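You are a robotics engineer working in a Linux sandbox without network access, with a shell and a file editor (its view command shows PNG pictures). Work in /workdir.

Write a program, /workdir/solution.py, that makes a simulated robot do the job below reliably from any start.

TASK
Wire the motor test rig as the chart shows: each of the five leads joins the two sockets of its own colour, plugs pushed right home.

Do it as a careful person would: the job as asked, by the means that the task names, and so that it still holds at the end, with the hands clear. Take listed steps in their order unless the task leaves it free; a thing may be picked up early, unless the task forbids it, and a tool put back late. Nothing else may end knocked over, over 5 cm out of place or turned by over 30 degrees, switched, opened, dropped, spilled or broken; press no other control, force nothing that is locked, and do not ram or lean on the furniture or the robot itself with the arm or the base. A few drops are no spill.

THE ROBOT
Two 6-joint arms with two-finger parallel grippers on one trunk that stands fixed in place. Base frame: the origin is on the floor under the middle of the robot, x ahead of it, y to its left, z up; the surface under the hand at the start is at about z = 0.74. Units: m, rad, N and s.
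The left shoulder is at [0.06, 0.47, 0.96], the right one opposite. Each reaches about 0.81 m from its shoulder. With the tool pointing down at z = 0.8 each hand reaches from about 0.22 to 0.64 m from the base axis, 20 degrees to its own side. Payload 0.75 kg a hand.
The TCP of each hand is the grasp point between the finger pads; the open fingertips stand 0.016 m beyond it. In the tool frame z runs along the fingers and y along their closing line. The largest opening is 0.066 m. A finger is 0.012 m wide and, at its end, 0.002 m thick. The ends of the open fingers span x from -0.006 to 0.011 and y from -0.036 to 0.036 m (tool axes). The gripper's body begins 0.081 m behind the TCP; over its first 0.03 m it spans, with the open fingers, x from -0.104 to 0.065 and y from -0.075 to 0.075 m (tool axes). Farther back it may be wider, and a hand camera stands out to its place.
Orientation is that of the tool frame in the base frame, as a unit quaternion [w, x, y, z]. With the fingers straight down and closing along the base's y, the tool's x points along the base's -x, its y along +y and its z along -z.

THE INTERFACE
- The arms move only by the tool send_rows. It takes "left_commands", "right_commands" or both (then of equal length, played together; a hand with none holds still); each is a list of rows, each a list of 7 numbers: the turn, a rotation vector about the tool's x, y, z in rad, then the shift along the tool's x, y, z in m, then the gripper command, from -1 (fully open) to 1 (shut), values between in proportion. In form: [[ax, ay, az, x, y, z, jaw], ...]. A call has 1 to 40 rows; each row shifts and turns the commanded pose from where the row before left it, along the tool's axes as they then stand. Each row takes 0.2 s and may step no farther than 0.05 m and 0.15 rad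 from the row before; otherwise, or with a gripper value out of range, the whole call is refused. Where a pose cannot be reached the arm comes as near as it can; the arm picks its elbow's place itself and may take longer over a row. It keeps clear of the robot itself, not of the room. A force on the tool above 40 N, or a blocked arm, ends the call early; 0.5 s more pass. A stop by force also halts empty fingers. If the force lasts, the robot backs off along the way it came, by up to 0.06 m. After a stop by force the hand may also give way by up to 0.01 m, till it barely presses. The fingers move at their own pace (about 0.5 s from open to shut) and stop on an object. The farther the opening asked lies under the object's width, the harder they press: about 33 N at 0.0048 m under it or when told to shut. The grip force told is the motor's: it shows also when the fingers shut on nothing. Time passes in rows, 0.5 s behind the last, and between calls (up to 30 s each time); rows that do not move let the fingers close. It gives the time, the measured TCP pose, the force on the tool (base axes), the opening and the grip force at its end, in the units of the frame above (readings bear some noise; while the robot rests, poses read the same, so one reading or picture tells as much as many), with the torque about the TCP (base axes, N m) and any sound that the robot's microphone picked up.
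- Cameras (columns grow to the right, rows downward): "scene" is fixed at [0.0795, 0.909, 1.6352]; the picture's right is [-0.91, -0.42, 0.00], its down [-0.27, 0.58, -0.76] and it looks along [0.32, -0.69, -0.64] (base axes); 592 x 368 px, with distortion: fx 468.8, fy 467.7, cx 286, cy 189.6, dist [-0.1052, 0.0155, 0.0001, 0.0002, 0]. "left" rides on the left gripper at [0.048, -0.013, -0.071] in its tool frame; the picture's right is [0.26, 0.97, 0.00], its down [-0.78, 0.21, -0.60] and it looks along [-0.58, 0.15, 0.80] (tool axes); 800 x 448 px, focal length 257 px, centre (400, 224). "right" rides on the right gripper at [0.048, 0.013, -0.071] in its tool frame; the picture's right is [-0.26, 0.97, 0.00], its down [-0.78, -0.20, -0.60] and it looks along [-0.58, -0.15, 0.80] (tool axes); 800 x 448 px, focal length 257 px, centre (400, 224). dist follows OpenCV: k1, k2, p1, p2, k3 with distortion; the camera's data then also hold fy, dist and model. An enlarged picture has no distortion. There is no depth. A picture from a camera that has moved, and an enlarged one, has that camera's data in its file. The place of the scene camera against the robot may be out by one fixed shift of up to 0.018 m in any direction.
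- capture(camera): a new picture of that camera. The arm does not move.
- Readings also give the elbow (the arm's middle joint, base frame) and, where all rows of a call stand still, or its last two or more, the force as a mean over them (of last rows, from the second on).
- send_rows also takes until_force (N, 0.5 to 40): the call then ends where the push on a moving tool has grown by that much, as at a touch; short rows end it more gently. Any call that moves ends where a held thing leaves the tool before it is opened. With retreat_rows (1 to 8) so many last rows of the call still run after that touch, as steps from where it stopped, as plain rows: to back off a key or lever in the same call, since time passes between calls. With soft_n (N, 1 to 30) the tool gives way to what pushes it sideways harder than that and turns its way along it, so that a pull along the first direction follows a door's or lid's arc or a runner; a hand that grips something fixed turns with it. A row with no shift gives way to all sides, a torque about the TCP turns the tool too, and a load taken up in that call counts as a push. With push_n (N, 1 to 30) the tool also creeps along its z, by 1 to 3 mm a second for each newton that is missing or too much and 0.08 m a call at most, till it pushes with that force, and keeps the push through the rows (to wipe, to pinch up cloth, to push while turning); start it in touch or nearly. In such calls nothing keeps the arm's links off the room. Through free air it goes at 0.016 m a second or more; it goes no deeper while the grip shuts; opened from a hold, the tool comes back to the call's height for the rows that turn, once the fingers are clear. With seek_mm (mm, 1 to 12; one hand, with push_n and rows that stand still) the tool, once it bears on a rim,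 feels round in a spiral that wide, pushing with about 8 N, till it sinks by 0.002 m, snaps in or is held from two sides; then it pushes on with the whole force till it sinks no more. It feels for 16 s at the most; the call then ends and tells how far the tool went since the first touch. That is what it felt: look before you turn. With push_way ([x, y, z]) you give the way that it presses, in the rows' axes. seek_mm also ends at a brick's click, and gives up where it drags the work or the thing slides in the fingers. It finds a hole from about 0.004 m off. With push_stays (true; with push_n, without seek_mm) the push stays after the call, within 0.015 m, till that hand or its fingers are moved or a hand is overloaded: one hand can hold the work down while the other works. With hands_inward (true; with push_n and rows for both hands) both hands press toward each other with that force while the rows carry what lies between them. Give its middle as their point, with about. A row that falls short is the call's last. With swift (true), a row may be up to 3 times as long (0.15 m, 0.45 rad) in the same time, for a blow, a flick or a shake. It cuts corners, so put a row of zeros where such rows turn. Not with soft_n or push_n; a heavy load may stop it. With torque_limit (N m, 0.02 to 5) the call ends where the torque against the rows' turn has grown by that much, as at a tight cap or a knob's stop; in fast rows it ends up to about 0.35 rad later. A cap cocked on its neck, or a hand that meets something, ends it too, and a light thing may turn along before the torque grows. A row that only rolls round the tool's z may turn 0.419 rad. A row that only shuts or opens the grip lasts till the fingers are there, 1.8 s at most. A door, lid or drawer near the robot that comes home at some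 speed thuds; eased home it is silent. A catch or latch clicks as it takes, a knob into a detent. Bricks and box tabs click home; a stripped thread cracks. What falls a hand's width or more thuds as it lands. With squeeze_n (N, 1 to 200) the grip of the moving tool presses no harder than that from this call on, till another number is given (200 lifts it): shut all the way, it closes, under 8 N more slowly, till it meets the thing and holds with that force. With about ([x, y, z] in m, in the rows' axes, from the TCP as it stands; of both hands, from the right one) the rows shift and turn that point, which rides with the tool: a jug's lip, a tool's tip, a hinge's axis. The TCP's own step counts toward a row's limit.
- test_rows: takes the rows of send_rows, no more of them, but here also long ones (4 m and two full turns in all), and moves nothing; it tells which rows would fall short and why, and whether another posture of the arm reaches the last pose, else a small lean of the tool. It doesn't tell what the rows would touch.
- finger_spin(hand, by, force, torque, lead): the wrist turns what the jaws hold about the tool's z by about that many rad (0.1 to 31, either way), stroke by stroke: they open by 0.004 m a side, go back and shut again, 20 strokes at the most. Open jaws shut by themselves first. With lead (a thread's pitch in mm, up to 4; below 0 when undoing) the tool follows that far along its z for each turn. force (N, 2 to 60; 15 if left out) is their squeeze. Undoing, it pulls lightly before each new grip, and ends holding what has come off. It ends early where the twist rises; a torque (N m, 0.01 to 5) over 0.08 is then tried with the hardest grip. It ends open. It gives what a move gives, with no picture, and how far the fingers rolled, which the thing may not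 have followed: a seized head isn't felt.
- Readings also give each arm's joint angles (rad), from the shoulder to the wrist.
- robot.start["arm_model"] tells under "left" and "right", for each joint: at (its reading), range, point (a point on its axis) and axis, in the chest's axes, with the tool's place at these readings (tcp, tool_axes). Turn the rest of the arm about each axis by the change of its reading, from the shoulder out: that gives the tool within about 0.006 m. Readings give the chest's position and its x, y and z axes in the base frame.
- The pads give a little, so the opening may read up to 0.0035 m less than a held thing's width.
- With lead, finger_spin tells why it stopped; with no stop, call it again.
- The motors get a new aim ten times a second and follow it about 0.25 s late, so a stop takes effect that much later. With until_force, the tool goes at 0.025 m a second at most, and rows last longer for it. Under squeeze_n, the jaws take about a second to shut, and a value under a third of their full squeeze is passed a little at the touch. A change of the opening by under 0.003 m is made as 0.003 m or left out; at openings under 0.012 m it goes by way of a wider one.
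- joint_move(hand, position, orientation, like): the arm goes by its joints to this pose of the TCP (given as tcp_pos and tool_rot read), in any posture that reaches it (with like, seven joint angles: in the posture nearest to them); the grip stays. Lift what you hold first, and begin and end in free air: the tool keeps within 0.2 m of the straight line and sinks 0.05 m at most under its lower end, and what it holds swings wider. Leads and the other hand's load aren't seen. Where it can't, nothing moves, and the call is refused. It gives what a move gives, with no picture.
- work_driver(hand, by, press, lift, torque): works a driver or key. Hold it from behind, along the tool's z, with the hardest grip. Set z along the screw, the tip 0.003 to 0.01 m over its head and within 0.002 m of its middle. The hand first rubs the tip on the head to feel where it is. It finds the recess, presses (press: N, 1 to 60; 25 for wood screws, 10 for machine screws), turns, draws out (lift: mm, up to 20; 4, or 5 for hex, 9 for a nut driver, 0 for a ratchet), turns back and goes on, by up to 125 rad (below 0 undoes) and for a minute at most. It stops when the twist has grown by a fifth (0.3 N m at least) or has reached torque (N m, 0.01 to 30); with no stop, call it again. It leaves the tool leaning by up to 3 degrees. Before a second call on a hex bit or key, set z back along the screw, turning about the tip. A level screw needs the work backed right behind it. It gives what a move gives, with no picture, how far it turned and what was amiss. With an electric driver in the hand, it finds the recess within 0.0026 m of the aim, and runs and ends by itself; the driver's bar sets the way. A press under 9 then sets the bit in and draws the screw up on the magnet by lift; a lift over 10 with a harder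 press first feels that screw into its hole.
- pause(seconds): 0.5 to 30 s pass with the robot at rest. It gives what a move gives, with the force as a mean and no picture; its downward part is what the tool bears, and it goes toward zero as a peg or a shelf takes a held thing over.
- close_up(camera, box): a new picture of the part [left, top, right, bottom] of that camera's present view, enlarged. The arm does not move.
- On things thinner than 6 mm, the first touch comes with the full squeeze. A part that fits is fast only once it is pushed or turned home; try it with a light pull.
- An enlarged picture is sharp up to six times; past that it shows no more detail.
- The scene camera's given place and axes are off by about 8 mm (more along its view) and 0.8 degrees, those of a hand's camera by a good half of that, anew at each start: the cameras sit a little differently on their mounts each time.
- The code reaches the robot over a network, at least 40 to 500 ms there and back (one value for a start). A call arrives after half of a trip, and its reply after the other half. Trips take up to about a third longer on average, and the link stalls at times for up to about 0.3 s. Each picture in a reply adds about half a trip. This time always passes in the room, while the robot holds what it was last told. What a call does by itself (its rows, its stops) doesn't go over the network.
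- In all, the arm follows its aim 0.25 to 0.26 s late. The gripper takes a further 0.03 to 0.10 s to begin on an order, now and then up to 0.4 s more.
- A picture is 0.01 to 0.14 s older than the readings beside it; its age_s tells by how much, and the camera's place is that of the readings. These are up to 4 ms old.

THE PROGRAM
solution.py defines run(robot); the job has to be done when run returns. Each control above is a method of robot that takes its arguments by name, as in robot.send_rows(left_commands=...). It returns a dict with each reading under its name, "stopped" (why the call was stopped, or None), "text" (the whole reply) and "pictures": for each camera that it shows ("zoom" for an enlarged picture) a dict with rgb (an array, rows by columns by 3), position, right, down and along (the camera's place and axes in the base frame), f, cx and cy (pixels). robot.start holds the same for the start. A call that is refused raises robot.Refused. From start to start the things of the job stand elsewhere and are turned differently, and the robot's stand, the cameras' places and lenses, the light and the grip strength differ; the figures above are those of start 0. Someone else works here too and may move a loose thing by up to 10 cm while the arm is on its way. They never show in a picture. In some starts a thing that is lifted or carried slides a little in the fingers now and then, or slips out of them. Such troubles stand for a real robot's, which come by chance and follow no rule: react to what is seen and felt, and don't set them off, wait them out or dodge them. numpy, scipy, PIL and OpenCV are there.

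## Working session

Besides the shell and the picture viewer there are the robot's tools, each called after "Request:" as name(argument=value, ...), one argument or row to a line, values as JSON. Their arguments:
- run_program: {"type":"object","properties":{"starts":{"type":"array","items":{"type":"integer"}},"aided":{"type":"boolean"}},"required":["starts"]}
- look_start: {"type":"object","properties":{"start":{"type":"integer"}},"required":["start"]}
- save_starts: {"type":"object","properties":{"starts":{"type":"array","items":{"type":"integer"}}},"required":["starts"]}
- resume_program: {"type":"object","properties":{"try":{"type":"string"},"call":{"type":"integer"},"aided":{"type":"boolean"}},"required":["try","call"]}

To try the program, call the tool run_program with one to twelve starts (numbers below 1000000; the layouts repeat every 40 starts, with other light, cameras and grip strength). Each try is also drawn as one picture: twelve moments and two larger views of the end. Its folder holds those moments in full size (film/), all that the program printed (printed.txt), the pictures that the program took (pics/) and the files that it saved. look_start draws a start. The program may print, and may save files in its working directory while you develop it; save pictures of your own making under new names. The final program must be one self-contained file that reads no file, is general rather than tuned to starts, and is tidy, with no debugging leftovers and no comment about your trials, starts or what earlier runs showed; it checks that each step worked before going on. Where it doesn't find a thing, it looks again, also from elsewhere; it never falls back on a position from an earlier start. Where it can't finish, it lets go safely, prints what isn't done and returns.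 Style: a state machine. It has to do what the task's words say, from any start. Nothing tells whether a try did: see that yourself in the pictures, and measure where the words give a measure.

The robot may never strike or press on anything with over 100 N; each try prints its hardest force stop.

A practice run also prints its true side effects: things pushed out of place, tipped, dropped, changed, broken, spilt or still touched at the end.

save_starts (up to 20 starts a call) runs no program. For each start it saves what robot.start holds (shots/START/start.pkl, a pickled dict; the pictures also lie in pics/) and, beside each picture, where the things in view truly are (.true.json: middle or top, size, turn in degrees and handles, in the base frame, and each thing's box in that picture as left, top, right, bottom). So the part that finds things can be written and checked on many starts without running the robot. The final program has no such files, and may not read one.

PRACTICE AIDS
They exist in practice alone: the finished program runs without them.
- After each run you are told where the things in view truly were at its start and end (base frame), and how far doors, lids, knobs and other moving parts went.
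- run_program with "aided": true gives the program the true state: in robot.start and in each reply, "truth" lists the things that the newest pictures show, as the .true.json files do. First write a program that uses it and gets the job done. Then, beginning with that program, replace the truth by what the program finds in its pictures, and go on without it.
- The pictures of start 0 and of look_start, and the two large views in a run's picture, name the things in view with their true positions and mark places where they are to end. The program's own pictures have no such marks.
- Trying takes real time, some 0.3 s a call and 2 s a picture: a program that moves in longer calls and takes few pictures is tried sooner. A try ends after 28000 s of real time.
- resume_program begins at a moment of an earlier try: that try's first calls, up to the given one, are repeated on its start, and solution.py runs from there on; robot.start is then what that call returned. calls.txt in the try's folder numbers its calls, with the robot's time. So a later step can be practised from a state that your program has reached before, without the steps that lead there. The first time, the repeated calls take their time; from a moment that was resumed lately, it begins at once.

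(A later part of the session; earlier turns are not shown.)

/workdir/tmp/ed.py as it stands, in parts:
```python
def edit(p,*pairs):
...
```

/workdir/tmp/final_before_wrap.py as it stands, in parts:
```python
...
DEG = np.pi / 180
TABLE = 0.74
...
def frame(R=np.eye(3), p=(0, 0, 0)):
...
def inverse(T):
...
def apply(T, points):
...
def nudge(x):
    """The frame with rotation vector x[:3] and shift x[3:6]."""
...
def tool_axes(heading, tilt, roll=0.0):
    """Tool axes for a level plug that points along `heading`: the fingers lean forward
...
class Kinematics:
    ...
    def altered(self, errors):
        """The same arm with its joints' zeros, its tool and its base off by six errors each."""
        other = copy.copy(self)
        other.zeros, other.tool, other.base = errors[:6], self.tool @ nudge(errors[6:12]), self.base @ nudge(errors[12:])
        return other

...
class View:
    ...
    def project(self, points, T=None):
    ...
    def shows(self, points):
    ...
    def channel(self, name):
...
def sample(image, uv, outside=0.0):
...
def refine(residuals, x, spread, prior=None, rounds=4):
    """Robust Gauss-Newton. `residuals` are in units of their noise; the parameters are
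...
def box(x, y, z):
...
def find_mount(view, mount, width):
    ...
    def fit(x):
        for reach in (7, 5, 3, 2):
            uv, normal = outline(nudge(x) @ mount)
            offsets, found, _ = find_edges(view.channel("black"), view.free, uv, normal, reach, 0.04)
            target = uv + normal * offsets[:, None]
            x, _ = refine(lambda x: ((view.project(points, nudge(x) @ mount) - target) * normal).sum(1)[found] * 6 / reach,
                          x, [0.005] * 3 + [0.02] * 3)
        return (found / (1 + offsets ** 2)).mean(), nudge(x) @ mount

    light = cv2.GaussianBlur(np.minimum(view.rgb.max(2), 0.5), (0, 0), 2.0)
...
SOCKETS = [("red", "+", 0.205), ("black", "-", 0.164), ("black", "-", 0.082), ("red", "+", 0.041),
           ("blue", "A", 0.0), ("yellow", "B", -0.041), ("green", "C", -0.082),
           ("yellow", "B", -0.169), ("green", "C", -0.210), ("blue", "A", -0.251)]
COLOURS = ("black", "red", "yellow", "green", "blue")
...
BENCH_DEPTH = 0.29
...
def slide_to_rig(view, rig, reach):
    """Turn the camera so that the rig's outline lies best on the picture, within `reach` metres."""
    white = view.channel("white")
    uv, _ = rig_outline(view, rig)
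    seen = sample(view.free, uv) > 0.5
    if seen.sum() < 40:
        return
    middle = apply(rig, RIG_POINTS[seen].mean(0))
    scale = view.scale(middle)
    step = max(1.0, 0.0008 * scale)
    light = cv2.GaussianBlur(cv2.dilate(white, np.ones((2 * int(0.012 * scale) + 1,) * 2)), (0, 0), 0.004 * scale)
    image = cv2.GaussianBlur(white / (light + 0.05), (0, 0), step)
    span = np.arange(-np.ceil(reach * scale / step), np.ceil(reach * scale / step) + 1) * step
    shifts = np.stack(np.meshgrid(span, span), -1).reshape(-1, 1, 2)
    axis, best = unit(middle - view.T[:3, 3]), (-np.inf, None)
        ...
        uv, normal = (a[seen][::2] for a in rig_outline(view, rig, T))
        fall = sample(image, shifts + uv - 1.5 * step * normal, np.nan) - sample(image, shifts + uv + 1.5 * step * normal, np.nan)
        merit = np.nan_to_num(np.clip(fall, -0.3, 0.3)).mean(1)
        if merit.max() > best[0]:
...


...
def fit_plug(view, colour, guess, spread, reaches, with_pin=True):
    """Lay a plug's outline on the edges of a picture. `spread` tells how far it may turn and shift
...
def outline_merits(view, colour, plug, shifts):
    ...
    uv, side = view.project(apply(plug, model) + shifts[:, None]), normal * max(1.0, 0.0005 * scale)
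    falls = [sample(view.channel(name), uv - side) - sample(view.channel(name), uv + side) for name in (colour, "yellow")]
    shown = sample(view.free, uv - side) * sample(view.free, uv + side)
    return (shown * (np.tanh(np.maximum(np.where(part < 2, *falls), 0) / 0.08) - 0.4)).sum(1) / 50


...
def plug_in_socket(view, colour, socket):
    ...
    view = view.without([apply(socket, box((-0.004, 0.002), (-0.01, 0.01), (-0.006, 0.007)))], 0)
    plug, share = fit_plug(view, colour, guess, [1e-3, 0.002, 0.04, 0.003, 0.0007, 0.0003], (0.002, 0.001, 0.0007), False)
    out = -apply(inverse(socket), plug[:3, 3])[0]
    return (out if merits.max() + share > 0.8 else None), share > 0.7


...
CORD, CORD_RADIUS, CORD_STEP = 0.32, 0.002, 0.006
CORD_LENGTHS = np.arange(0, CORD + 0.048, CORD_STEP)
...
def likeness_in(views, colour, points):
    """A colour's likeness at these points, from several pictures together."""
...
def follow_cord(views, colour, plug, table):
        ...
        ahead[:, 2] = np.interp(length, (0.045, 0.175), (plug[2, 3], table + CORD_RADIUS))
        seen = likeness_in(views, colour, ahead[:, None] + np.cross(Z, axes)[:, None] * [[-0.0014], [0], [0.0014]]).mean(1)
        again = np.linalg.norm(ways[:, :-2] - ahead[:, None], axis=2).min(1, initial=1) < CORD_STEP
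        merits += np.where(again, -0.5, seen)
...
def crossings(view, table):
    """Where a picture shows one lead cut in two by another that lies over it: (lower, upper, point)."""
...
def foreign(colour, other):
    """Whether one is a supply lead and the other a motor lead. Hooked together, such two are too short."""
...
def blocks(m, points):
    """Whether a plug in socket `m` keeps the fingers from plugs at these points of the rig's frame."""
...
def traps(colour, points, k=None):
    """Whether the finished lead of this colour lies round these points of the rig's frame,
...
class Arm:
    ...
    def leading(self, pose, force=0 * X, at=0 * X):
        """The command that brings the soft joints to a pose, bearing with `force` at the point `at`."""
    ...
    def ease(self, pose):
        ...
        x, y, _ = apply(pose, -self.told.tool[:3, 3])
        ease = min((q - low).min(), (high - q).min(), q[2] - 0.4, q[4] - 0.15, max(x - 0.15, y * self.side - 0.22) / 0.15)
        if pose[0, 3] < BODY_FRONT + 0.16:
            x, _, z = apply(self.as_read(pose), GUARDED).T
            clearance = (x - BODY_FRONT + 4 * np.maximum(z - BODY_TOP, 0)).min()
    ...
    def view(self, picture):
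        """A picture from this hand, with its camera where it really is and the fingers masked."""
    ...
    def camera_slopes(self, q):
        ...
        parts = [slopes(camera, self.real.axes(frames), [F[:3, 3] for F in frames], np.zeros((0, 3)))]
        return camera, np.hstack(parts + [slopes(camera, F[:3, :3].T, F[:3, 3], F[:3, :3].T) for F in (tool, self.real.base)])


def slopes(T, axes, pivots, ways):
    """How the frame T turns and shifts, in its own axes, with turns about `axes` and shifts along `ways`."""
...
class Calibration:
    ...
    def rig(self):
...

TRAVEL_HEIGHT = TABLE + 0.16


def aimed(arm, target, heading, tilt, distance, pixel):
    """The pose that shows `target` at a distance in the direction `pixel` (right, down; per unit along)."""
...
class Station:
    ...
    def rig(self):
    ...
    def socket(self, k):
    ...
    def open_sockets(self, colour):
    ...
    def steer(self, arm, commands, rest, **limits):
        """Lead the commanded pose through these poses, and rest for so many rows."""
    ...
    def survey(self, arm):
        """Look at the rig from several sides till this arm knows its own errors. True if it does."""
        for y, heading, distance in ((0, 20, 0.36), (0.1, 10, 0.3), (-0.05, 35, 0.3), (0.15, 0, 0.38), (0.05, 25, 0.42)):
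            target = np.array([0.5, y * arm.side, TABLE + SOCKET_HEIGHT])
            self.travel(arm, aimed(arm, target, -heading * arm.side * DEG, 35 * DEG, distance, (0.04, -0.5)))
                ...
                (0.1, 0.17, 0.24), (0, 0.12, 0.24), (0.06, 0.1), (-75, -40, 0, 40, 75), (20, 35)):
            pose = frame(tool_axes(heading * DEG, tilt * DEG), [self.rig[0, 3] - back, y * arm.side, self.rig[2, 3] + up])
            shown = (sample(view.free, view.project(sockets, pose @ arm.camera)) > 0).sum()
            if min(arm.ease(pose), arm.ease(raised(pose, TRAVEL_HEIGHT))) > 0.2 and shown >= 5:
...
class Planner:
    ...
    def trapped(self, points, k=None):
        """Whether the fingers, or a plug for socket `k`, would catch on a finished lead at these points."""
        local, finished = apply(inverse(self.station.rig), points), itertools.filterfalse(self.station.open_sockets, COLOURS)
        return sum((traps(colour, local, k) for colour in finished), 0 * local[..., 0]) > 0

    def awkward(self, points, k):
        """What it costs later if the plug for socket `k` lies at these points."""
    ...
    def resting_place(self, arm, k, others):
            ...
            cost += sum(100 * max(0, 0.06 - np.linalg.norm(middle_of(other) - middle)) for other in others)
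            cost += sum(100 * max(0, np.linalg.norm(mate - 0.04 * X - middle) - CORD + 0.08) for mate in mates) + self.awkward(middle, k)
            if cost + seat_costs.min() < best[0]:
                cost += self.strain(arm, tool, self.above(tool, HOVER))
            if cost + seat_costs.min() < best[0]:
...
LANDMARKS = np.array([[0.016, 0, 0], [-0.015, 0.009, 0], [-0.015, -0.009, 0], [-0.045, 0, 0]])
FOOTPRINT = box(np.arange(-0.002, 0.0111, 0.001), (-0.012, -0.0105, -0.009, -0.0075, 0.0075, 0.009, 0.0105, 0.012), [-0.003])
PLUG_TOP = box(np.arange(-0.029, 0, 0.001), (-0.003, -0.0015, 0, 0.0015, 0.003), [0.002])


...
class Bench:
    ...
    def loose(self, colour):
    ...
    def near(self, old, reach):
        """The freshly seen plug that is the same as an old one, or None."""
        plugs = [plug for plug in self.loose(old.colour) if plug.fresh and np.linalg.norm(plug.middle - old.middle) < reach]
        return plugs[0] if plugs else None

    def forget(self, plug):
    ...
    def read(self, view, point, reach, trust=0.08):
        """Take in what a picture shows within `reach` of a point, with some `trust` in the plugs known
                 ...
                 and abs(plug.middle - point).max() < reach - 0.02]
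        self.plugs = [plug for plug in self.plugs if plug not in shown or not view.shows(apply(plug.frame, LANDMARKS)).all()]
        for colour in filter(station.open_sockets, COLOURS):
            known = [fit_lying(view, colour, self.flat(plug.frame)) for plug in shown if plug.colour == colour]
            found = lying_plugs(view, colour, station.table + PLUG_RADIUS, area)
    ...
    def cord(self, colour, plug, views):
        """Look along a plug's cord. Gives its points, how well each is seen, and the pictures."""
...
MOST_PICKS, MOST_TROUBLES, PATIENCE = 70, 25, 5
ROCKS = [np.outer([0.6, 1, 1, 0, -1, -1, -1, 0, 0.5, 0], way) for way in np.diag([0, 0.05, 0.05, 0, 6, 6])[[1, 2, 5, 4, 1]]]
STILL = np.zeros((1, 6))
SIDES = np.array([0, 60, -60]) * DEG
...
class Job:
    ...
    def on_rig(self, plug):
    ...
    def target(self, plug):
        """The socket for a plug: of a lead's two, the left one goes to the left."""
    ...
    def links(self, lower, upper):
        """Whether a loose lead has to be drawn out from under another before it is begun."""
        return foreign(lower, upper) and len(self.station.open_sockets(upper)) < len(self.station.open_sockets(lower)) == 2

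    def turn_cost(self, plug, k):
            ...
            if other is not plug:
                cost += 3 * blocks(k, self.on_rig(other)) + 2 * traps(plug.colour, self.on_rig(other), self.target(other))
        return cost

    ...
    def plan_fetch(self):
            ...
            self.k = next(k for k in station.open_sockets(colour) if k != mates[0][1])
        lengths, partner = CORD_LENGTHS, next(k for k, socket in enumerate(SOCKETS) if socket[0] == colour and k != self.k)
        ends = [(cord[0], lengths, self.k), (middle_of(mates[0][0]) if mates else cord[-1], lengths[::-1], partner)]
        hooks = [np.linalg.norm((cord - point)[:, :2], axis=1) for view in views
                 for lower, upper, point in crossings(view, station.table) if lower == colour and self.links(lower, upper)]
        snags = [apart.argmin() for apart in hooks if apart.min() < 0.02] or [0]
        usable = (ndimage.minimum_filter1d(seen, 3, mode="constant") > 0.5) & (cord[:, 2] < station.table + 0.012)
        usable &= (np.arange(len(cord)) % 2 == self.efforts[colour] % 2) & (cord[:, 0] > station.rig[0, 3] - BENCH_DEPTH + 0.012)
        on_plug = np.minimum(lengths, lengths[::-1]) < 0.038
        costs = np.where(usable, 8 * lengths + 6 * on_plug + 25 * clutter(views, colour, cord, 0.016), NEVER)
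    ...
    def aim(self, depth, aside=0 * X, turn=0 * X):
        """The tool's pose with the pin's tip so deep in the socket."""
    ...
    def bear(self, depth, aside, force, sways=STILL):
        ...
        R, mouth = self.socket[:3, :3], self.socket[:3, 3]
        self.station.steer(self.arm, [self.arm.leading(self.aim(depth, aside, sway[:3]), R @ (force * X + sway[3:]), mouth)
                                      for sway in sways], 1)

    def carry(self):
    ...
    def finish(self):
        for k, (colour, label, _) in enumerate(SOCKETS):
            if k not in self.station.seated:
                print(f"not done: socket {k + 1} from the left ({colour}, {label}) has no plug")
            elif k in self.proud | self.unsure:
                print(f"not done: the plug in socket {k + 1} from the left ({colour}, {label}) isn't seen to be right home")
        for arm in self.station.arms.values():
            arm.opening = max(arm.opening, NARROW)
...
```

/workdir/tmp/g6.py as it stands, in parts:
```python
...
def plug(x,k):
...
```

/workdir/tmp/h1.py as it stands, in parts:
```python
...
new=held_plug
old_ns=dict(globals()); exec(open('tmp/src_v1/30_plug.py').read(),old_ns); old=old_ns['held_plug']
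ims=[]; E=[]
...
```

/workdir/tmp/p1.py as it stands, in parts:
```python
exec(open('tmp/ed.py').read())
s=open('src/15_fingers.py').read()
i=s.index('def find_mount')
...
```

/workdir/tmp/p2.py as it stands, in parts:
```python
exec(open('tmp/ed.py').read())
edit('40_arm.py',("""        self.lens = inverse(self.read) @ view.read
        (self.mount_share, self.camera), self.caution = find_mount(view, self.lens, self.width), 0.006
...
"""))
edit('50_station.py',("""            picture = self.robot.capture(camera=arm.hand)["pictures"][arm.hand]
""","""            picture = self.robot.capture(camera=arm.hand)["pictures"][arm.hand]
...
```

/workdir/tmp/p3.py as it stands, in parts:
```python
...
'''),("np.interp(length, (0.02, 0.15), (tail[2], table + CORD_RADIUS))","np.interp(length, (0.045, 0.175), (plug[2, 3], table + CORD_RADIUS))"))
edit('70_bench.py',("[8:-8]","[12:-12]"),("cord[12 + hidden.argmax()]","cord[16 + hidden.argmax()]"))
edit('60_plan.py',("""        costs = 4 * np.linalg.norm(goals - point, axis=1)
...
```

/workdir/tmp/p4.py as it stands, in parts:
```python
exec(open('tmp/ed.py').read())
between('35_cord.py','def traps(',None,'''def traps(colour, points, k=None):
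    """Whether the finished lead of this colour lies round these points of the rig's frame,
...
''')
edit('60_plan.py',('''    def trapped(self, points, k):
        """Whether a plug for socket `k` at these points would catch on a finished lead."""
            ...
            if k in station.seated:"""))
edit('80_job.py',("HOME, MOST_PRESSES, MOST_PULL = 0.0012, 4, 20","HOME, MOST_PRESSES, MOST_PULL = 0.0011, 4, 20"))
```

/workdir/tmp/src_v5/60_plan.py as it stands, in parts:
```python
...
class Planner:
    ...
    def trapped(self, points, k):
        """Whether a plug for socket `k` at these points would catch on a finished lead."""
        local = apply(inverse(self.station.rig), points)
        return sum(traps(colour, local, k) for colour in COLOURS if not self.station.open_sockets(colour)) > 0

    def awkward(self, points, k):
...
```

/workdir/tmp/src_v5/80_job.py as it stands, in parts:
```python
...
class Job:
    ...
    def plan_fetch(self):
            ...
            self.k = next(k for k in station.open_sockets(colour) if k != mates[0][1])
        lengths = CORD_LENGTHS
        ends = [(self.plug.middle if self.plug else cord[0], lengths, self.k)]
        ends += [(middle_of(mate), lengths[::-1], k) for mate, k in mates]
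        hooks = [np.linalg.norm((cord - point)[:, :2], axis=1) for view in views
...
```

```bash
cd /workdir && cp -r src tmp/src_v6 && python3 - <<'EOF'
exec(open('tmp/ed.py').read())
edit('00_head.py',("""        other.zeros, other.tool, other.base = errors[:6], self.tool @ nudge(errors[6:12]), self.base @ nudge(errors[12:])
""","""        other.zeros = errors[:6]
        other.tool, other.base = self.tool @ nudge(errors[6:12]), self.base @ nudge(errors[12:])
"""))
edit('15_fingers.py',("""            x, _ = refine(lambda x: ((view.project(points, nudge(x) @ mount) - target) * normal).sum(1)[found] * 6 / reach,
                          x, [0.005] * 3 + [0.02] * 3)
""","""            x, _ = refine(
                lambda x: ((view.project(points, nudge(x) @ mount) - target) * normal).sum(1)[found] * 6 / reach,
                x, [0.005] * 3 + [0.02] * 3)
"""))
edit('20_rig.py',("""        fall = sample(image, shifts + uv - 1.5 * step * normal, np.nan) - sample(image, shifts + uv + 1.5 * step * normal, np.nan)
""","""        fall = (sample(image, shifts + uv - 1.5 * step * normal, np.nan)
                - sample(image, shifts + uv + 1.5 * step * normal, np.nan))
"""))
edit('30_plug.py',("""    falls = [sample(view.channel(name), uv - side) - sample(view.channel(name), uv + side) for name in (colour, "yellow")]
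""","""    falls = [sample(view.channel(name), uv - side) - sample(view.channel(name), uv + side)
             for name in (colour, "yellow")]
"""),("""    plug, share = fit_plug(view, colour, guess, [1e-3, 0.002, 0.04, 0.003, 0.0007, 0.0003], (0.002, 0.001, 0.0007), False)
""","""    plug, share = fit_plug(view, colour, guess, [1e-3, 0.002, 0.04, 0.003, 0.0007, 0.0003],
                           (0.002, 0.001, 0.0007), with_pin=False)
"""))
edit('35_cord.py',("""        seen = likeness_in(views, colour, ahead[:, None] + np.cross(Z, axes)[:, None] * [[-0.0014], [0], [0.0014]]).mean(1)
""","""        across = np.cross(Z, axes)[:, None] * [[-0.0014], [0], [0.0014]]
        seen = likeness_in(views, colour, ahead[:, None] + across).mean(1)
"""))
edit('40_arm.py',("""        ease = min((q - low).min(), (high - q).min(), q[2] - 0.4, q[4] - 0.15, max(x - 0.15, y * self.side - 0.22) / 0.15)
""","""        ease = min((q - low).min(), (high - q).min(), q[2] - 0.4, q[4] - 0.15,
                   max(x - 0.15, y * self.side - 0.22) / 0.15)
"""),("""        return camera, np.hstack(parts + [slopes(camera, F[:3, :3].T, F[:3, 3], F[:3, :3].T) for F in (tool, self.real.base)])
""","""        parts += [slopes(camera, F[:3, :3].T, F[:3, 3], F[:3, :3].T) for F in (tool, self.real.base)]
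        return camera, np.hstack(parts)
"""))
edit('50_station.py',("""        for y, heading, distance in ((0, 20, 0.36), (0.1, 10, 0.3), (-0.05, 35, 0.3), (0.15, 0, 0.38), (0.05, 25, 0.42)):
""","""        for y, heading, distance in FIRST_LOOKS:
"""),("""TRAVEL_HEIGHT = TABLE + 0.16
""","""TRAVEL_HEIGHT = TABLE + 0.16
# Where to look for the rig at first: (how far to the arm's own side, heading in degrees, distance).
FIRST_LOOKS = [(0, 20, 0.36), (0.1, 10, 0.3), (-0.05, 35, 0.3), (0.15, 0, 0.38), (0.05, 25, 0.42)]
"""),("""            pose = frame(tool_axes(heading * DEG, tilt * DEG), [self.rig[0, 3] - back, y * arm.side, self.rig[2, 3] + up])
""","""            point = [self.rig[0, 3] - back, y * arm.side, self.rig[2, 3] + up]
            pose = frame(tool_axes(heading * DEG, tilt * DEG), point)
"""))
edit('60_plan.py',("""        local, finished = apply(inverse(self.station.rig), points), itertools.filterfalse(self.station.open_sockets, COLOURS)
""","""        local = apply(inverse(self.station.rig), points)
        finished = itertools.filterfalse(self.station.open_sockets, COLOURS)
"""),("""            cost += sum(100 * max(0, np.linalg.norm(mate - 0.04 * X - middle) - CORD + 0.08) for mate in mates) + self.awkward(middle, k)
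""","""            cost += sum(100 * max(0, np.linalg.norm(mate - 0.04 * X - middle) - CORD + 0.08) for mate in mates)
            cost += self.awkward(middle, k)
"""))
edit('70_bench.py',("""FOOTPRINT = box(np.arange(-0.002, 0.0111, 0.001), (-0.012, -0.0105, -0.009, -0.0075, 0.0075, 0.009, 0.0105, 0.012), [-0.003])
""","""FOOTPRINT = box(np.arange(-0.002, 0.0111, 0.001),
                (-0.012, -0.0105, -0.009, -0.0075, 0.0075, 0.009, 0.0105, 0.012), [-0.003])
"""),("""        plugs = [plug for plug in self.loose(old.colour) if plug.fresh and np.linalg.norm(plug.middle - old.middle) < reach]
""","""        plugs = [plug for plug in self.loose(old.colour)
                 if plug.fresh and np.linalg.norm(plug.middle - old.middle) < reach]
"""),("""        self.plugs = [plug for plug in self.plugs if plug not in shown or not view.shows(apply(plug.frame, LANDMARKS)).all()]
""","""        self.plugs = [plug for plug in self.plugs
                      if plug not in shown or not view.shows(apply(plug.frame, LANDMARKS)).all()]
"""))
edit('80_job.py',("""ROCKS = [np.outer([0.6, 1, 1, 0, -1, -1, -1, 0, 0.5, 0], way) for way in np.diag([0, 0.05, 0.05, 0, 6, 6])[[1, 2, 5, 4, 1]]]
""","""# Ways to rock a plug that binds, as rows of a turn about the socket's mouth and a force.
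ROCKS = [np.outer([0.6, 1, 1, 0, -1, -1, -1, 0, 0.5, 0], way)
         for way in np.diag([0, 0.05, 0.05, 0, 6, 6])[[1, 2, 5, 4, 1]]]
"""),("""        return foreign(lower, upper) and len(self.station.open_sockets(upper)) < len(self.station.open_sockets(lower)) == 2
""","""        open_sockets = self.station.open_sockets
        return foreign(lower, upper) and len(open_sockets(upper)) < len(open_sockets(lower)) == 2
"""),("""                cost += 3 * blocks(k, self.on_rig(other)) + 2 * traps(plug.colour, self.on_rig(other), self.target(other))
""","""                place = self.on_rig(other)
                cost += 3 * blocks(k, place) + 2 * traps(plug.colour, place, self.target(other))
"""),("""        lengths, partner = CORD_LENGTHS, next(k for k, socket in enumerate(SOCKETS) if socket[0] == colour and k != self.k)
""","""        lengths = CORD_LENGTHS
        partner = next(k for k, socket in enumerate(SOCKETS) if socket[0] == colour and k != self.k)
"""),("""                 for lower, upper, point in crossings(view, station.table) if lower == colour and self.links(lower, upper)]
""","""                 for lower, upper, point in crossings(view, station.table)
                 if lower == colour and self.links(lower, upper)]
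"""),("""        usable &= (np.arange(len(cord)) % 2 == self.efforts[colour] % 2) & (cord[:, 0] > station.rig[0, 3] - BENCH_DEPTH + 0.012)
""","""        usable &= np.arange(len(cord)) % 2 == self.efforts[colour] % 2
        usable &= cord[:, 0] > station.rig[0, 3] - BENCH_DEPTH + 0.012
"""),("""        self.station.steer(self.arm, [self.arm.leading(self.aim(depth, aside, sway[:3]), R @ (force * X + sway[3:]), mouth)
                                      for sway in sways], 1)
""","""        commands = [self.arm.leading(self.aim(depth, aside, sway[:3]), R @ (force * X + sway[3:]), mouth)
                    for sway in sways]
        self.station.steer(self.arm, commands, 1)
"""),("""            if k not in self.station.seated:
                print(f"not done: socket {k + 1} from the left ({colour}, {label}) has no plug")
            elif k in self.proud | self.unsure:
                print(f"not done: the plug in socket {k + 1} from the left ({colour}, {label}) isn't seen to be right home")
""","""            name = f"socket {k + 1} from the left ({colour}, {label})"
            if k not in self.station.seated:
                print(f"not done: {name} has no plug")
            elif k in self.proud | self.unsure:
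                print(f"not done: the plug in {name} isn't seen to be right home")
"""))
EOF
python3 tmp/final.py && python3 - <<'EOF'
import ast,difflib
a=ast.unparse(ast.parse(open('/workdir/tmp/final_before_wrap.py').read())).split('\n')
b=ast.unparse(ast.parse(open('/workdir/tmp/final_solution.py').read())).split('\n')
for l in difflib.unified_diff(a,b,lineterm='',n=0):
    if not l.startswith('@@'): print(l[:190])
EOF
cp tmp/final_solution.py solution.py && python3 -c "import solution; print('imports ok')" && grep -nE "open\(|pickle|truth|trace|imwrite|\.save|start [0-9]|trial" solution.py
```

```text
1958 lines; longest 120
unused top {'run'}
unused methods {'__init__'}
unread attrs set()
--- 
+++ 
-        other.zeros, other.tool, other.base = (errors[:6], self.tool @ nudge(errors[6:12]), self.base @ nudge(errors[12:]))
+        other.zeros = errors[:6]
+        other.tool, other.base = (self.tool @ nudge(errors[6:12]), self.base @ nudge(errors[12:]))
-    plug, share = fit_plug(view, colour, guess, [0.001, 0.002, 0.04, 0.003, 0.0007, 0.0003], (0.002, 0.001, 0.0007), False)
+    plug, share = fit_plug(view, colour, guess, [0.001, 0.002, 0.04, 0.003, 0.0007, 0.0003], (0.002, 0.001, 0.0007), with_pin=False)
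-        seen = likeness_in(views, colour, ahead[:, None] + np.cross(Z, axes)[:, None] * [[-0.0014], [0], [0.0014]]).mean(1)
+        across = np.cross(Z, axes)[:, None] * [[-0.0014], [0], [0.0014]]
+        seen = likeness_in(views, colour, ahead[:, None] + across).mean(1)
-        return (camera, np.hstack(parts + [slopes(camera, F[:3, :3].T, F[:3, 3], F[:3, :3].T) for F in (tool, self.real.base)]))
+        parts += [slopes(camera, F[:3, :3].T, F[:3, 3], F[:3, :3].T) for F in (tool, self.real.base)]
+        return (camera, np.hstack(parts))
+FIRST_LOOKS = [(0, 20, 0.36), (0.1, 10, 0.3), (-0.05, 35, 0.3), (0.15, 0, 0.38), (0.05, 25, 0.42)]
-        for y, heading, distance in ((0, 20, 0.36), (0.1, 10, 0.3), (-0.05, 35, 0.3), (0.15, 0, 0.38), (0.05, 25, 0.42)):
+        for y, heading, distance in FIRST_LOOKS:
-            pose = frame(tool_axes(heading * DEG, tilt * DEG), [self.rig[0, 3] - back, y * arm.side, self.rig[2, 3] + up])
+            point = [self.rig[0, 3] - back, y * arm.side, self.rig[2, 3] + up]
+            pose = frame(tool_axes(heading * DEG, tilt * DEG), point)
-        local, finished = (apply(inverse(self.station.rig), points), itertools.filterfalse(self.station.open_sockets, COLOURS))
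+        local = apply(inverse(self.station.rig), points)
+        finished = itertools.filterfalse(self.station.open_sockets, COLOURS)
-            cost += sum((100 * max(0, np.linalg.norm(mate - 0.04 * X - middle) - CORD + 0.08) for mate in mates)) + self.awkward(middle, k)
+            cost += sum((100 * max(0, np.linalg.norm(mate - 0.04 * X - middle) - CORD + 0.08) for mate in mates))
+            cost += self.awkward(middle, k)
-        return foreign(lower, upper) and len(self.station.open_sockets(upper)) < len(self.station.open_sockets(lower)) == 2
+        open_sockets = self.station.open_sockets
+        return foreign(lower, upper) and len(open_sockets(upper)) < len(open_sockets(lower)) == 2
-                cost += 3 * blocks(k, self.on_rig(other)) + 2 * traps(plug.colour, self.on_rig(other), self.target(other))
+                place = self.on_rig(other)
+                cost += 3 * blocks(k, place) + 2 * traps(plug.colour, place, self.target(other))
-        lengths, partner = (CORD_LENGTHS, next((k for k, socket in enumerate(SOCKETS) if socket[0] == colour and k != self.k)))
+        lengths = CORD_LENGTHS
+        partner = next((k for k, socket in enumerate(SOCKETS) if socket[0] == colour and k != self.k))
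-        usable &= (np.arange(len(cord)) % 2 == self.efforts[colour] % 2) & (cord[:, 0] > station.rig[0, 3] - BENCH_DEPTH + 0.012)
+        usable &= np.arange(len(cord)) % 2 == self.efforts[colour] % 2
+        usable &= cord[:, 0] > station.rig[0, 3] - BENCH_DEPTH + 0.012
-        self.station.steer(self.arm, [self.arm.leading(self.aim(depth, aside, sway[:3]), R @ (force * X + sway[3:]), mouth) for sway in sways], 1)
+        commands = [self.arm.leading(self.aim(depth, aside, sway[:3]), R @ (force * X + sway[3:]), mouth) for sway in sways]
+        self.station.steer(self.arm, commands, 1)
+            name = f'socket {k + 1} from the left ({colour}, {label})'
-                print(f'not done: socket {k + 1} from the left ({colour}, {label}) has no plug')
+                print(f'not done: {name} has no plug')
-                print(f"not done: the plug in socket {k + 1} from the left ({colour}, {label}) isn't seen to be right home")
+                print(f"not done: the plug in {name} isn't seen to be right home")
imports ok
```

Request:
run_program(
  starts=[30,31,32,33,34,35,36,37,38,39],
)

```text
start 30: the program ran to its end; ended at 1472 s after 676 calls; force stops 0; side effects: none; picture: runs/024_start30/film.png
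truly, at the start (base frame, m): blue lead middle [0.258, -0.15, 0.743]; blue plug middle [0.249, 0.019, 0.746], turned -85.0 degrees; blue plug middle [0.265, -0.318, 0.745], turned -161.0 degrees; red lead middle [0.264, 0.043, 0.743]; red plug middle [0.266, 0.212, 0.745], turned -168.0 degrees; red plug middle [0.263, -0.125, 0.746], turned -89.0 degrees; green lead middle [0.312, -0.145, 0.742]; green plug middle [0.313, 0.024, 0.745], turned 179.0 degrees; green plug middle [0.312, -0.314, 0.745], turned 1.0 degrees; black lead middle [0.339, 0.002, 0.742]; black plug middle [0.345, 0.171, 0.745], turned 177.0 degrees; black plug middle [0.334, -0.167, 0.745], turned 10.0 degrees; yellow lead middle [0.397, 0.017, 0.742]; yellow plug middle [0.379, 0.185, 0.745], turned -176.0 degrees; yellow plug middle [0.416, -0.151, 0.745], turned 7.0 degrees; wiring chart middle [0.645, -0.01, 0.873], turned -90.0 degrees
truly, at the end (base frame, m): blue lead middle [0.376, -0.106, 0.782]; blue plug middle [0.434, 0.015, 0.778], turned 91.0 degrees; blue plug middle [0.433, -0.236, 0.778], turned -102.0 degrees; red lead middle [0.355, 0.135, 0.772]; red plug middle [0.434, 0.056, 0.778], turned 91.0 degrees; red plug middle [0.434, 0.221, 0.778], turned 89.0 degrees; green lead middle [0.368, -0.101, 0.779]; green plug middle [0.434, -0.067, 0.778], turned -59.0 degrees; green plug middle [0.434, -0.195, 0.778], turned 93.0 degrees; black lead middle [0.359, 0.168, 0.764]; black plug middle [0.434, 0.18, 0.778], turned -90.0 degrees; black plug middle [0.434, 0.097, 0.778], turned -90.0 degrees; yellow lead middle [0.348, -0.087, 0.759]; yellow plug middle [0.434, -0.026, 0.778], turned -88.0 degrees; yellow plug middle [0.434, -0.154, 0.778], turned 95.0 degrees;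 scrap tray middle [0.4, -0.475, 0.751], turned -90.0 degrees
lay_down: stopped in row 17 (right hand): the arm was blocked; the commanded pose is now the measured one

start 31: the program ran to its end; ended at 1366 s after 730 calls; force stops 0; side effects: none; picture: runs/024_start31/film.png
truly, at the start (base frame, m): blue lead middle [0.344, -0.145, 0.742]; blue plug middle [0.351, 0.024, 0.745], turned -2.0 degrees; blue plug middle [0.338, -0.313, 0.745], turned -2.0 degrees; red lead middle [0.386, 0.003, 0.742]; red plug middle [0.408, 0.17, 0.745], turned -39.0 degrees; red plug middle [0.381, -0.164, 0.745], turned -1.0 degrees; green lead middle [0.413, -0.109, 0.742]; green plug middle [0.429, 0.059, 0.745], turned 163.0 degrees; green plug middle [0.408, -0.277, 0.745], turned 6.0 degrees; black lead middle [0.502, 0.002, 0.742]; black plug middle [0.472, 0.168, 0.745], turned -171.0 degrees; black plug middle [0.534, -0.164, 0.745], turned 11.0 degrees; yellow lead middle [0.485, -0.149, 0.742]; yellow plug middle [0.475, 0.02, 0.745], turned -178.0 degrees; yellow plug middle [0.496, -0.317, 0.745], turned 5.0 degrees
truly, at the end (base frame, m): blue lead middle [0.473, -0.164, 0.783]; blue plug middle [0.534, -0.036, 0.778], turned 92.0 degrees; blue plug middle [0.534, -0.286, 0.778], turned 90.0 degrees; red lead middle [0.448, 0.09, 0.769]; red plug middle [0.534, 0.171, 0.778], turned -91.0 degrees; red plug middle [0.534, 0.006, 0.778], turned -91.0 degrees; green lead middle [0.45, -0.17, 0.761]; green plug middle [0.534, -0.117, 0.778], turned 70.0 degrees; green plug middle [0.534, -0.245, 0.778], turned -90.0 degrees; black lead middle [0.445, 0.089, 0.762]; black plug middle [0.534, 0.13, 0.778], turned 106.0 degrees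; black plug middle [0.534, 0.047, 0.778], turned 90.0 degrees; yellow lead middle [0.476, -0.156, 0.772]; yellow plug middle [0.534, -0.204, 0.778], turned -82.0 degrees; yellow plug middle [0.534, -0.076, 0.778], turned -89.0 degrees; clutch nut middle [0.36, -0.62, 0.746], turned -90.0 degrees
carry: stopped in row 12 (right hand): the held thing left the tool; the commanded pose is now the measured one

start 32: the program ran to its end; ended at 1013 s after 621 calls; force stops 0; side effects: none; picture: runs/024_start32/film.png
truly, at the start (base frame, m): blue lead middle [0.318, -0.113, 0.742]; blue plug middle [0.292, 0.054, 0.745], turned 9.0 degrees; blue plug middle [0.344, -0.279, 0.745], turned -73.0 degrees; red lead middle [0.506, -0.201, 0.742]; red plug middle [0.532, -0.034, 0.745], turned 171.0 degrees; red plug middle [0.479, -0.368, 0.745], turned -9.0 degrees; green lead middle [0.5, -0.026, 0.742]; green plug middle [0.504, 0.143, 0.745], turned 178.0 degrees; green plug middle [0.498, -0.195, 0.745], turned 2.0 degrees; black lead middle [0.447, -0.033, 0.742]; black plug middle [0.454, 0.136, 0.745], turned 177.0 degrees; black plug middle [0.442, -0.202, 0.745], turned -1.0 degrees; yellow lead middle [0.492, -0.214, 0.743]; yellow plug middle [0.48, -0.046, 0.745], turned 175.0 degrees; yellow plug middle [0.52, -0.381, 0.745], turned 14.0 degrees
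truly, at the end (base frame, m): blue lead middle [0.476, -0.212, 0.776]; blue plug middle [0.534, -0.085, 0.778], turned 90.0 degrees; blue plug middle [0.534, -0.336, 0.778], turned 88.0 degrees; red lead middle [0.45, 0.049, 0.765]; red plug middle [0.534, 0.121, 0.778], turned -90.0 degrees; red plug middle [0.534, -0.044, 0.778], turned -89.0 degrees; green lead middle [0.448, -0.223, 0.758]; green plug middle [0.534, -0.167, 0.778], turned 89.0 degrees; green plug middle [0.534, -0.295, 0.778], turned 91.0 degrees; black lead middle [0.449, 0.045, 0.762]; black plug middle [0.534, 0.08, 0.778], turned -90.0 degrees; black plug middle [0.534, -0.003, 0.778], turned -91.0 degrees; yellow lead middle [0.453, -0.194, 0.758]; yellow plug middle [0.534, -0.126, 0.778], turned 90.0 degrees; yellow plug middle [0.534, -0.254, 0.778], turned 93.0 degrees; clutch nut middle [0.36, -0.67, 0.746], turned -90.0 degrees

start 33: the program ran to its end; ended at 1303 s after 736 calls; force stops 0; side effects: none; picture: runs/024_start33/film.png
truly, at the start (base frame, m): blue lead middle [0.296, -0.085, 0.742]; blue plug middle [0.292, 0.084, 0.745], turned 4.0 degrees; blue plug middle [0.301, -0.254, 0.745], turned 1.0 degrees; red lead middle [0.304, 0.041, 0.742]; red plug middle [0.28, 0.209, 0.745], turned 173.0 degrees; red plug middle [0.312, -0.128, 0.745], turned 65.0 degrees; green lead middle [0.473, -0.038, 0.742]; green plug middle [0.489, 0.13, 0.745], turned 178.0 degrees; green plug middle [0.458, -0.206, 0.745], turned -5.0 degrees; black lead middle [0.438, 0.067, 0.743]; black plug middle [0.403, 0.233, 0.745], turned -175.0 degrees; black plug middle [0.483, -0.096, 0.746], turned -20.0 degrees; yellow lead middle [0.431, -0.023, 0.743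]; yellow plug middle [0.439, 0.145, 0.746], turned -92.0 degrees; yellow plug middle [0.425, -0.193, 0.745], turned 2.0 degrees; wiring chart middle [0.695, -0.009, 0.873], turned -90.0 degrees
truly, at the end (base frame, m): blue lead middle [0.426, -0.108, 0.771]; blue plug middle [0.484, 0.015, 0.778], turned 90.0 degrees; blue plug middle [0.484, -0.236, 0.778], turned -150.0 degrees; red lead middle [0.4, 0.136, 0.764]; red plug middle [0.484, 0.221, 0.778], turned -90.0 degrees; red plug middle [0.484, 0.056, 0.778], turned 91.0 degrees; green lead middle [0.398, -0.131, 0.757]; green plug middle [0.484, -0.067, 0.778], turned 87.0 degrees; green plug middle [0.484, -0.195, 0.778], turned 178.0 degrees; black lead middle [0.399, 0.143, 0.758]; black plug middle [0.484, 0.18, 0.778], turned 88.0 degrees; black plug middle [0.484, 0.097, 0.778], turned -103.0 degrees; yellow lead middle [0.398, -0.091, 0.764]; yellow plug middle [0.484, -0.026, 0.778], turned -90.0 degrees; yellow plug middle [0.484, -0.154, 0.778], turned -89.0 degrees; clutch nut middle [0.31, -0.57, 0.746], turned -90.0 degrees

start 34: the program ran to its end; ended at 898 s after 508 calls; force stops 0; side effects: none; picture: runs/024_start34/film.png
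truly, at the start (base frame, m): blue lead middle [0.267, 0.005, 0.742]; blue plug middle [0.289, 0.173, 0.745], turned -7.0 degrees; blue plug middle [0.245, -0.163, 0.745], turned 64.0 degrees; red lead middle [0.348, 0.108, 0.742]; red plug middle [0.37, 0.276, 0.745], turned 156.0 degrees; red plug middle [0.334, -0.061, 0.745], turned 66.0 degrees; green lead middle [0.373, -0.072, 0.742]; green plug middle [0.358, 0.096, 0.745], turned -175.0 degrees; green plug middle [0.389, -0.241, 0.745], turned 6.0 degrees; black lead middle [0.449, -0.105, 0.742]; black plug middle [0.465, 0.063, 0.745], turned 167.0 degrees; black plug middle [0.432, -0.274, 0.745], turned 5.0 degrees; yellow lead middle [0.432, 0.031, 0.743]; yellow plug middle [0.408, 0.198, 0.745], turned -171.0 degrees; yellow plug middle [0.463, -0.135, 0.746], turned -1.0 degrees; wiring chart middle [0.695, -0.01, 0.873], turned -90.0 degrees
truly, at the end (base frame, m): blue lead middle [0.425, -0.112, 0.774]; blue plug middle [0.484, 0.015, 0.778], turned -90.0 degrees; blue plug middle [0.484, -0.236, 0.778], turned -90.0 degrees; red lead middle [0.399, 0.137, 0.768]; red plug middle [0.484, 0.221, 0.778], turned 128.0 degrees; red plug middle [0.484, 0.056, 0.778], turned 96.0 degrees; green lead middle [0.397, -0.129, 0.761]; green plug middle [0.484, -0.067, 0.778], turned 85.0 degrees; green plug middle [0.484, -0.195, 0.778], turned -121.0 degrees; black lead middle [0.396, 0.143, 0.761]; black plug middle [0.484, 0.18, 0.778], turned 90.0 degrees; black plug middle [0.484, 0.097, 0.778], turned 90.0 degrees; yellow lead middle [0.398, -0.09, 0.759]; yellow plug middle [0.484, -0.026, 0.778], turned -90.0 degrees; yellow plug middle [0.484, -0.154, 0.778], turned 90.0 degrees; clutch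 nut middle [0.31, -0.57, 0.746], turned -90.0 degrees

start 35: the program ran to its end; ended at 1297 s after 741 calls; force stops 0; side effects: none; picture: runs/024_start35/film.png
truly, at the start (base frame, m): blue lead middle [0.27, -0.203, 0.743]; blue plug middle [0.215, -0.043, 0.746], turned 15.0 degrees; blue plug middle [0.33, -0.361, 0.745], turned -158.0 degrees; red lead middle [0.24, -0.123, 0.743]; red plug middle [0.213, 0.043, 0.745], turned -163.0 degrees; red plug middle [0.258, -0.291, 0.745], turned -136.0 degrees; green lead middle [0.43, -0.04, 0.742]; green plug middle [0.433, 0.129, 0.745], turned 179.0 degrees; green plug middle [0.429, -0.209, 0.745], turned 37.0 degrees; black lead middle [0.333, -0.03, 0.742]; black plug middle [0.339, 0.139, 0.745], turned 177.0 degrees; black plug middle [0.327, -0.199, 0.745], turned -1.0 degrees; yellow lead middle [0.384, -0.041, 0.742]; yellow plug middle [0.398, 0.127, 0.745], turned 174.0 degrees; yellow plug middle [0.372, -0.209, 0.745], turned 50.0 degrees; wiring chart middle [0.645, -0.096, 0.873], turned -90.0 degrees
truly, at the end (base frame, m): blue lead middle [0.375, -0.161, 0.774]; blue plug middle [0.434, -0.035, 0.778], turned -89.0 degrees; blue plug middle [0.434, -0.285, 0.778], turned 89.0 degrees; red lead middle [0.362, 0.108, 0.767]; red plug middle [0.434, 0.171, 0.778], turned -90.0 degrees; red plug middle [0.434, 0.006, 0.778], turned -90.0 degrees; green lead middle [0.358, -0.157, 0.767]; green plug middle [0.434, -0.116, 0.778], turned -91.0 degrees; green plug middle [0.434, -0.245, 0.778], turned 90.0 degrees; black lead middle [0.345, 0.086, 0.757]; black plug middle [0.434, 0.13, 0.778], turned -90.0 degrees; black plug middle [0.434, 0.047, 0.778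], turned -90.0 degrees; yellow lead middle [0.349, -0.137, 0.759]; yellow plug middle [0.434, -0.076, 0.778], turned -90.0 degrees; yellow plug middle [0.434, -0.204, 0.778], turned -90.0 degrees; scrap tray middle [0.4, -0.525, 0.751], turned -90.0 degrees

start 36: the program ran to its end; ended at 1000 s after 604 calls; force stops 0; side effects: none; picture: runs/024_start36/film.png
truly, at the start (base frame, m): blue lead middle [0.273, -0.021, 0.742]; blue plug middle [0.288, 0.147, 0.745], turned -4.0 degrees; blue plug middle [0.259, -0.19, 0.745], turned -5.0 degrees; red lead middle [0.338, 0.045, 0.742]; red plug middle [0.34, 0.214, 0.745], turned 174.0 degrees; red plug middle [0.336, -0.124, 0.745], turned 1.0 degrees; green lead middle [0.365, -0.124, 0.742]; green plug middle [0.36, 0.045, 0.745], turned -178.0 degrees; green plug middle [0.37, -0.293, 0.745], turned 3.0 degrees; black lead middle [0.414, 0.103, 0.742]; black plug middle [0.435, 0.271, 0.745], turned 172.0 degrees; black plug middle [0.395, -0.065, 0.745], turned -6.0 degrees; yellow lead middle [0.434, -0.011, 0.742]; yellow plug middle [0.483, 0.15, 0.745], turned 162.0 degrees; yellow plug middle [0.386, -0.174, 0.745], turned -50.0 degrees
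truly, at the end (base frame, m): blue lead middle [0.426, -0.112, 0.775]; blue plug middle [0.484, 0.015, 0.778], turned -89.0 degrees; blue plug middle [0.484, -0.236, 0.778], turned -89.0 degrees; red lead middle [0.4, 0.138, 0.764]; red plug middle [0.484, 0.221, 0.778], turned -56.0 degrees; red plug middle [0.484, 0.056, 0.778], turned 91.0 degrees; green lead middle [0.398, -0.128, 0.76]; green plug middle [0.484, -0.067, 0.778], turned -54.0 degrees; green plug middle [0.484, -0.195, 0.778], turned -124.0 degrees; black lead middle [0.399, 0.123, 0.759]; black plug middle [0.484, 0.179, 0.778], turned 86.0 degrees; black plug middle [0.484, 0.097, 0.778], turned 93.0 degrees; yellow lead middle [0.398, -0.093, 0.76]; yellow plug middle [0.484, -0.026, 0.778], turned 90.0 degrees; yellow plug middle [0.484, -0.154, 0.778], turned 90.0 degrees; clutch nut middle [0.31, -0.57, 0.746], turned -90.0 degrees

start 37: the program ran to its end; ended at 1172 s after 670 calls; force stops 0; side effects: none; picture: runs/024_start37/film.png
truly, at the start (base frame, m): blue lead middle [0.231, 0.072, 0.742]; blue plug middle [0.24, 0.241, 0.745], turned -2.0 degrees; blue plug middle [0.223, -0.097, 0.745], turned -3.0 degrees; red lead middle [0.377, 0.082, 0.742]; red plug middle [0.35, 0.249, 0.745], turned -176.0 degrees; red plug middle [0.404, -0.085, 0.745], turned 11.0 degrees; green lead middle [0.316, -0.1, 0.744]; green plug middle [0.317, 0.066, 0.746], turned 177.0 degrees; green plug middle [0.33, -0.267, 0.745], turned 4.0 degrees; black lead middle [0.308, 0.012, 0.743]; black plug middle [0.293, 0.181, 0.745], turned 10.0 degrees; black plug middle [0.342, -0.151, 0.746], turned -134.0 degrees; yellow lead middle [0.433, -0.075, 0.742];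 yellow plug middle [0.435, 0.094, 0.745], turned 178.0 degrees; yellow plug middle [0.432, -0.244, 0.745], turned 1.0 degrees; scrap tray middle [0.4, -0.475, 0.751], turned -90.0 degrees
truly, at the end (base frame, m): blue lead middle [0.377, -0.112, 0.776]; blue plug middle [0.434, 0.015, 0.778], turned -89.0 degrees; blue plug middle [0.434, -0.236, 0.778], turned -90.0 degrees; red lead middle [0.355, 0.15, 0.763]; red plug middle [0.434, 0.221, 0.778], turned -104.0 degrees; red plug middle [0.434, 0.056, 0.778], turned 80.0 degrees; green lead middle [0.347, -0.13, 0.761]; green plug middle [0.434, -0.067, 0.778], turned -149.0 degrees; green plug middle [0.434, -0.195, 0.778], turned 90.0 degrees; black lead middle [0.347, 0.141, 0.76]; black plug middle [0.434, 0.18, 0.778], turned 92.0 degrees; black plug middle [0.434, 0.097, 0.778], turned -90.0 degrees; yellow lead middle [0.349, -0.104, 0.759]; yellow plug middle [0.434, -0.026, 0.778], turned -90.0 degrees; yellow plug middle [0.434, -0.154, 0.778], turned 90.0 degrees; scrap tray middle [0.4, -0.475, 0.751], turned -90.0 degrees

start 38: the program ran to its end; ended at 1066 s after 596 calls; force stops 0; side effects: none; picture: runs/024_start38/film.png
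truly, at the start (base frame, m): blue lead middle [0.299, -0.022, 0.742]; blue plug middle [0.274, 0.145, 0.745], turned 7.0 degrees; blue plug middle [0.324, -0.189, 0.745], turned 1.0 degrees; red lead middle [0.305, 0.054, 0.742]; red plug middle [0.283, 0.222, 0.745], turned -172.0 degrees; red plug middle [0.326, -0.114, 0.745], turned 30.0 degrees; green lead middle [0.364, -0.058, 0.742]; green plug middle [0.344, 0.11, 0.745], turned -173.0 degrees; green plug middle [0.385, -0.226, 0.745], turned 8.0 degrees; black lead middle [0.476, -0.017, 0.742]; black plug middle [0.47, 0.152, 0.745], turned -179.0 degrees; black plug middle [0.483, -0.186, 0.745], turned 4.0 degrees; yellow lead middle [0.434, 0.074, 0.743]; yellow plug middle [0.385, 0.235, 0.745], turned 18.0 degrees; yellow plug middle [0.485, -0.087, 0.746], turned -97.0 degrees; wiring chart middle [0.695, 0.04, 0.873], turned -90.0 degrees
truly, at the end (base frame, m): blue lead middle [0.426, -0.062, 0.777]; blue plug middle [0.484, 0.065, 0.778], turned -91.0 degrees; blue plug middle [0.484, -0.186, 0.778], turned -83.0 degrees; red lead middle [0.4, 0.188, 0.764]; red plug middle [0.484, 0.271, 0.778], turned 90.0 degrees; red plug middle [0.484, 0.106, 0.778], turned 32.0 degrees; green lead middle [0.397, -0.08, 0.762]; green plug middle [0.484, -0.017, 0.778], turned 91.0 degrees; green plug middle [0.484, -0.145, 0.778], turned 117.0 degrees; black lead middle [0.395, 0.191, 0.76]; black plug middle [0.484, 0.23, 0.778], turned 152.0 degrees; black plug middle [0.484, 0.147, 0.778], turned -99.0 degrees; yellow lead middle [0.395, -0.039, 0.766]; yellow plug middle [0.484, 0.024, 0.778], turned 90.0 degrees; yellow plug middle [0.484, -0.104, 0.778], turned 90.0 degrees; clutch nut middle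 [0.31, -0.52, 0.746], turned -90.0 degrees
carry: stopped in row 12 (right hand): the held thing left the tool; the commanded pose is now the measured one

start 39: the program ran to its end; ended at 1553 s after 803 calls; force stops 0; side effects: none; picture: runs/024_start39/film.png
truly, at the start (base frame, m): blue lead middle [0.363, -0.144, 0.744]; blue plug middle [0.412, 0.016, 0.746], turned -31.0 degrees; blue plug middle [0.345, -0.312, 0.746], turned 176.0 degrees; red lead middle [0.314, -0.009, 0.742]; red plug middle [0.301, 0.159, 0.745], turned 179.0 degrees; red plug middle [0.327, -0.178, 0.745], turned 32.0 degrees; green lead middle [0.339, -0.035, 0.744]; green plug middle [0.344, 0.133, 0.745], turned 7.0 degrees; green plug middle [0.303, -0.199, 0.746], turned -107.0 degrees; black lead middle [0.367, 0.077, 0.742]; black plug middle [0.346, 0.245, 0.745], turned -173.0 degrees; black plug middle [0.391, -0.09, 0.745], turned 17.0 degrees; yellow lead middle [0.45, -0.029, 0.742]; yellow plug middle [0.443, 0.139, 0.745], turned -179.0 degrees; yellow plug middle [0.457, -0.198, 0.745], turned 3.0 degrees; wiring chart middle [0.695, -0.01, 0.873], turned -90.0 degrees
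truly, at the end (base frame, m): blue lead middle [0.424, -0.11, 0.777]; blue plug middle [0.484, 0.015, 0.778], turned -89.0 degrees; blue plug middle [0.484, -0.236, 0.778], turned -90.0 degrees; red lead middle [0.397, 0.142, 0.771]; red plug middle [0.484, 0.221, 0.778], turned -90.0 degrees; red plug middle [0.484, 0.056, 0.778], turned -91.0 degrees; green lead middle [0.397, -0.13, 0.762]; green plug middle [0.484, -0.067, 0.778], turned 96.0 degrees; green plug middle [0.484, -0.195, 0.778], turned -90.0 degrees; black lead middle [0.392, 0.135, 0.766]; black plug middle [0.484, 0.18, 0.778], turned 90.0 degrees; black plug middle [0.484, 0.097, 0.778], turned 90.0 degrees; yellow lead middle [0.397, -0.087, 0.76]; yellow plug middle [0.484, -0.026, 0.778], turned -90.0 degrees; yellow plug middle [0.484, -0.154, 0.778], turned 111.0 degrees; clutch nut middle [0.31, -0.57, 0.746], turned -90.0 degrees
```

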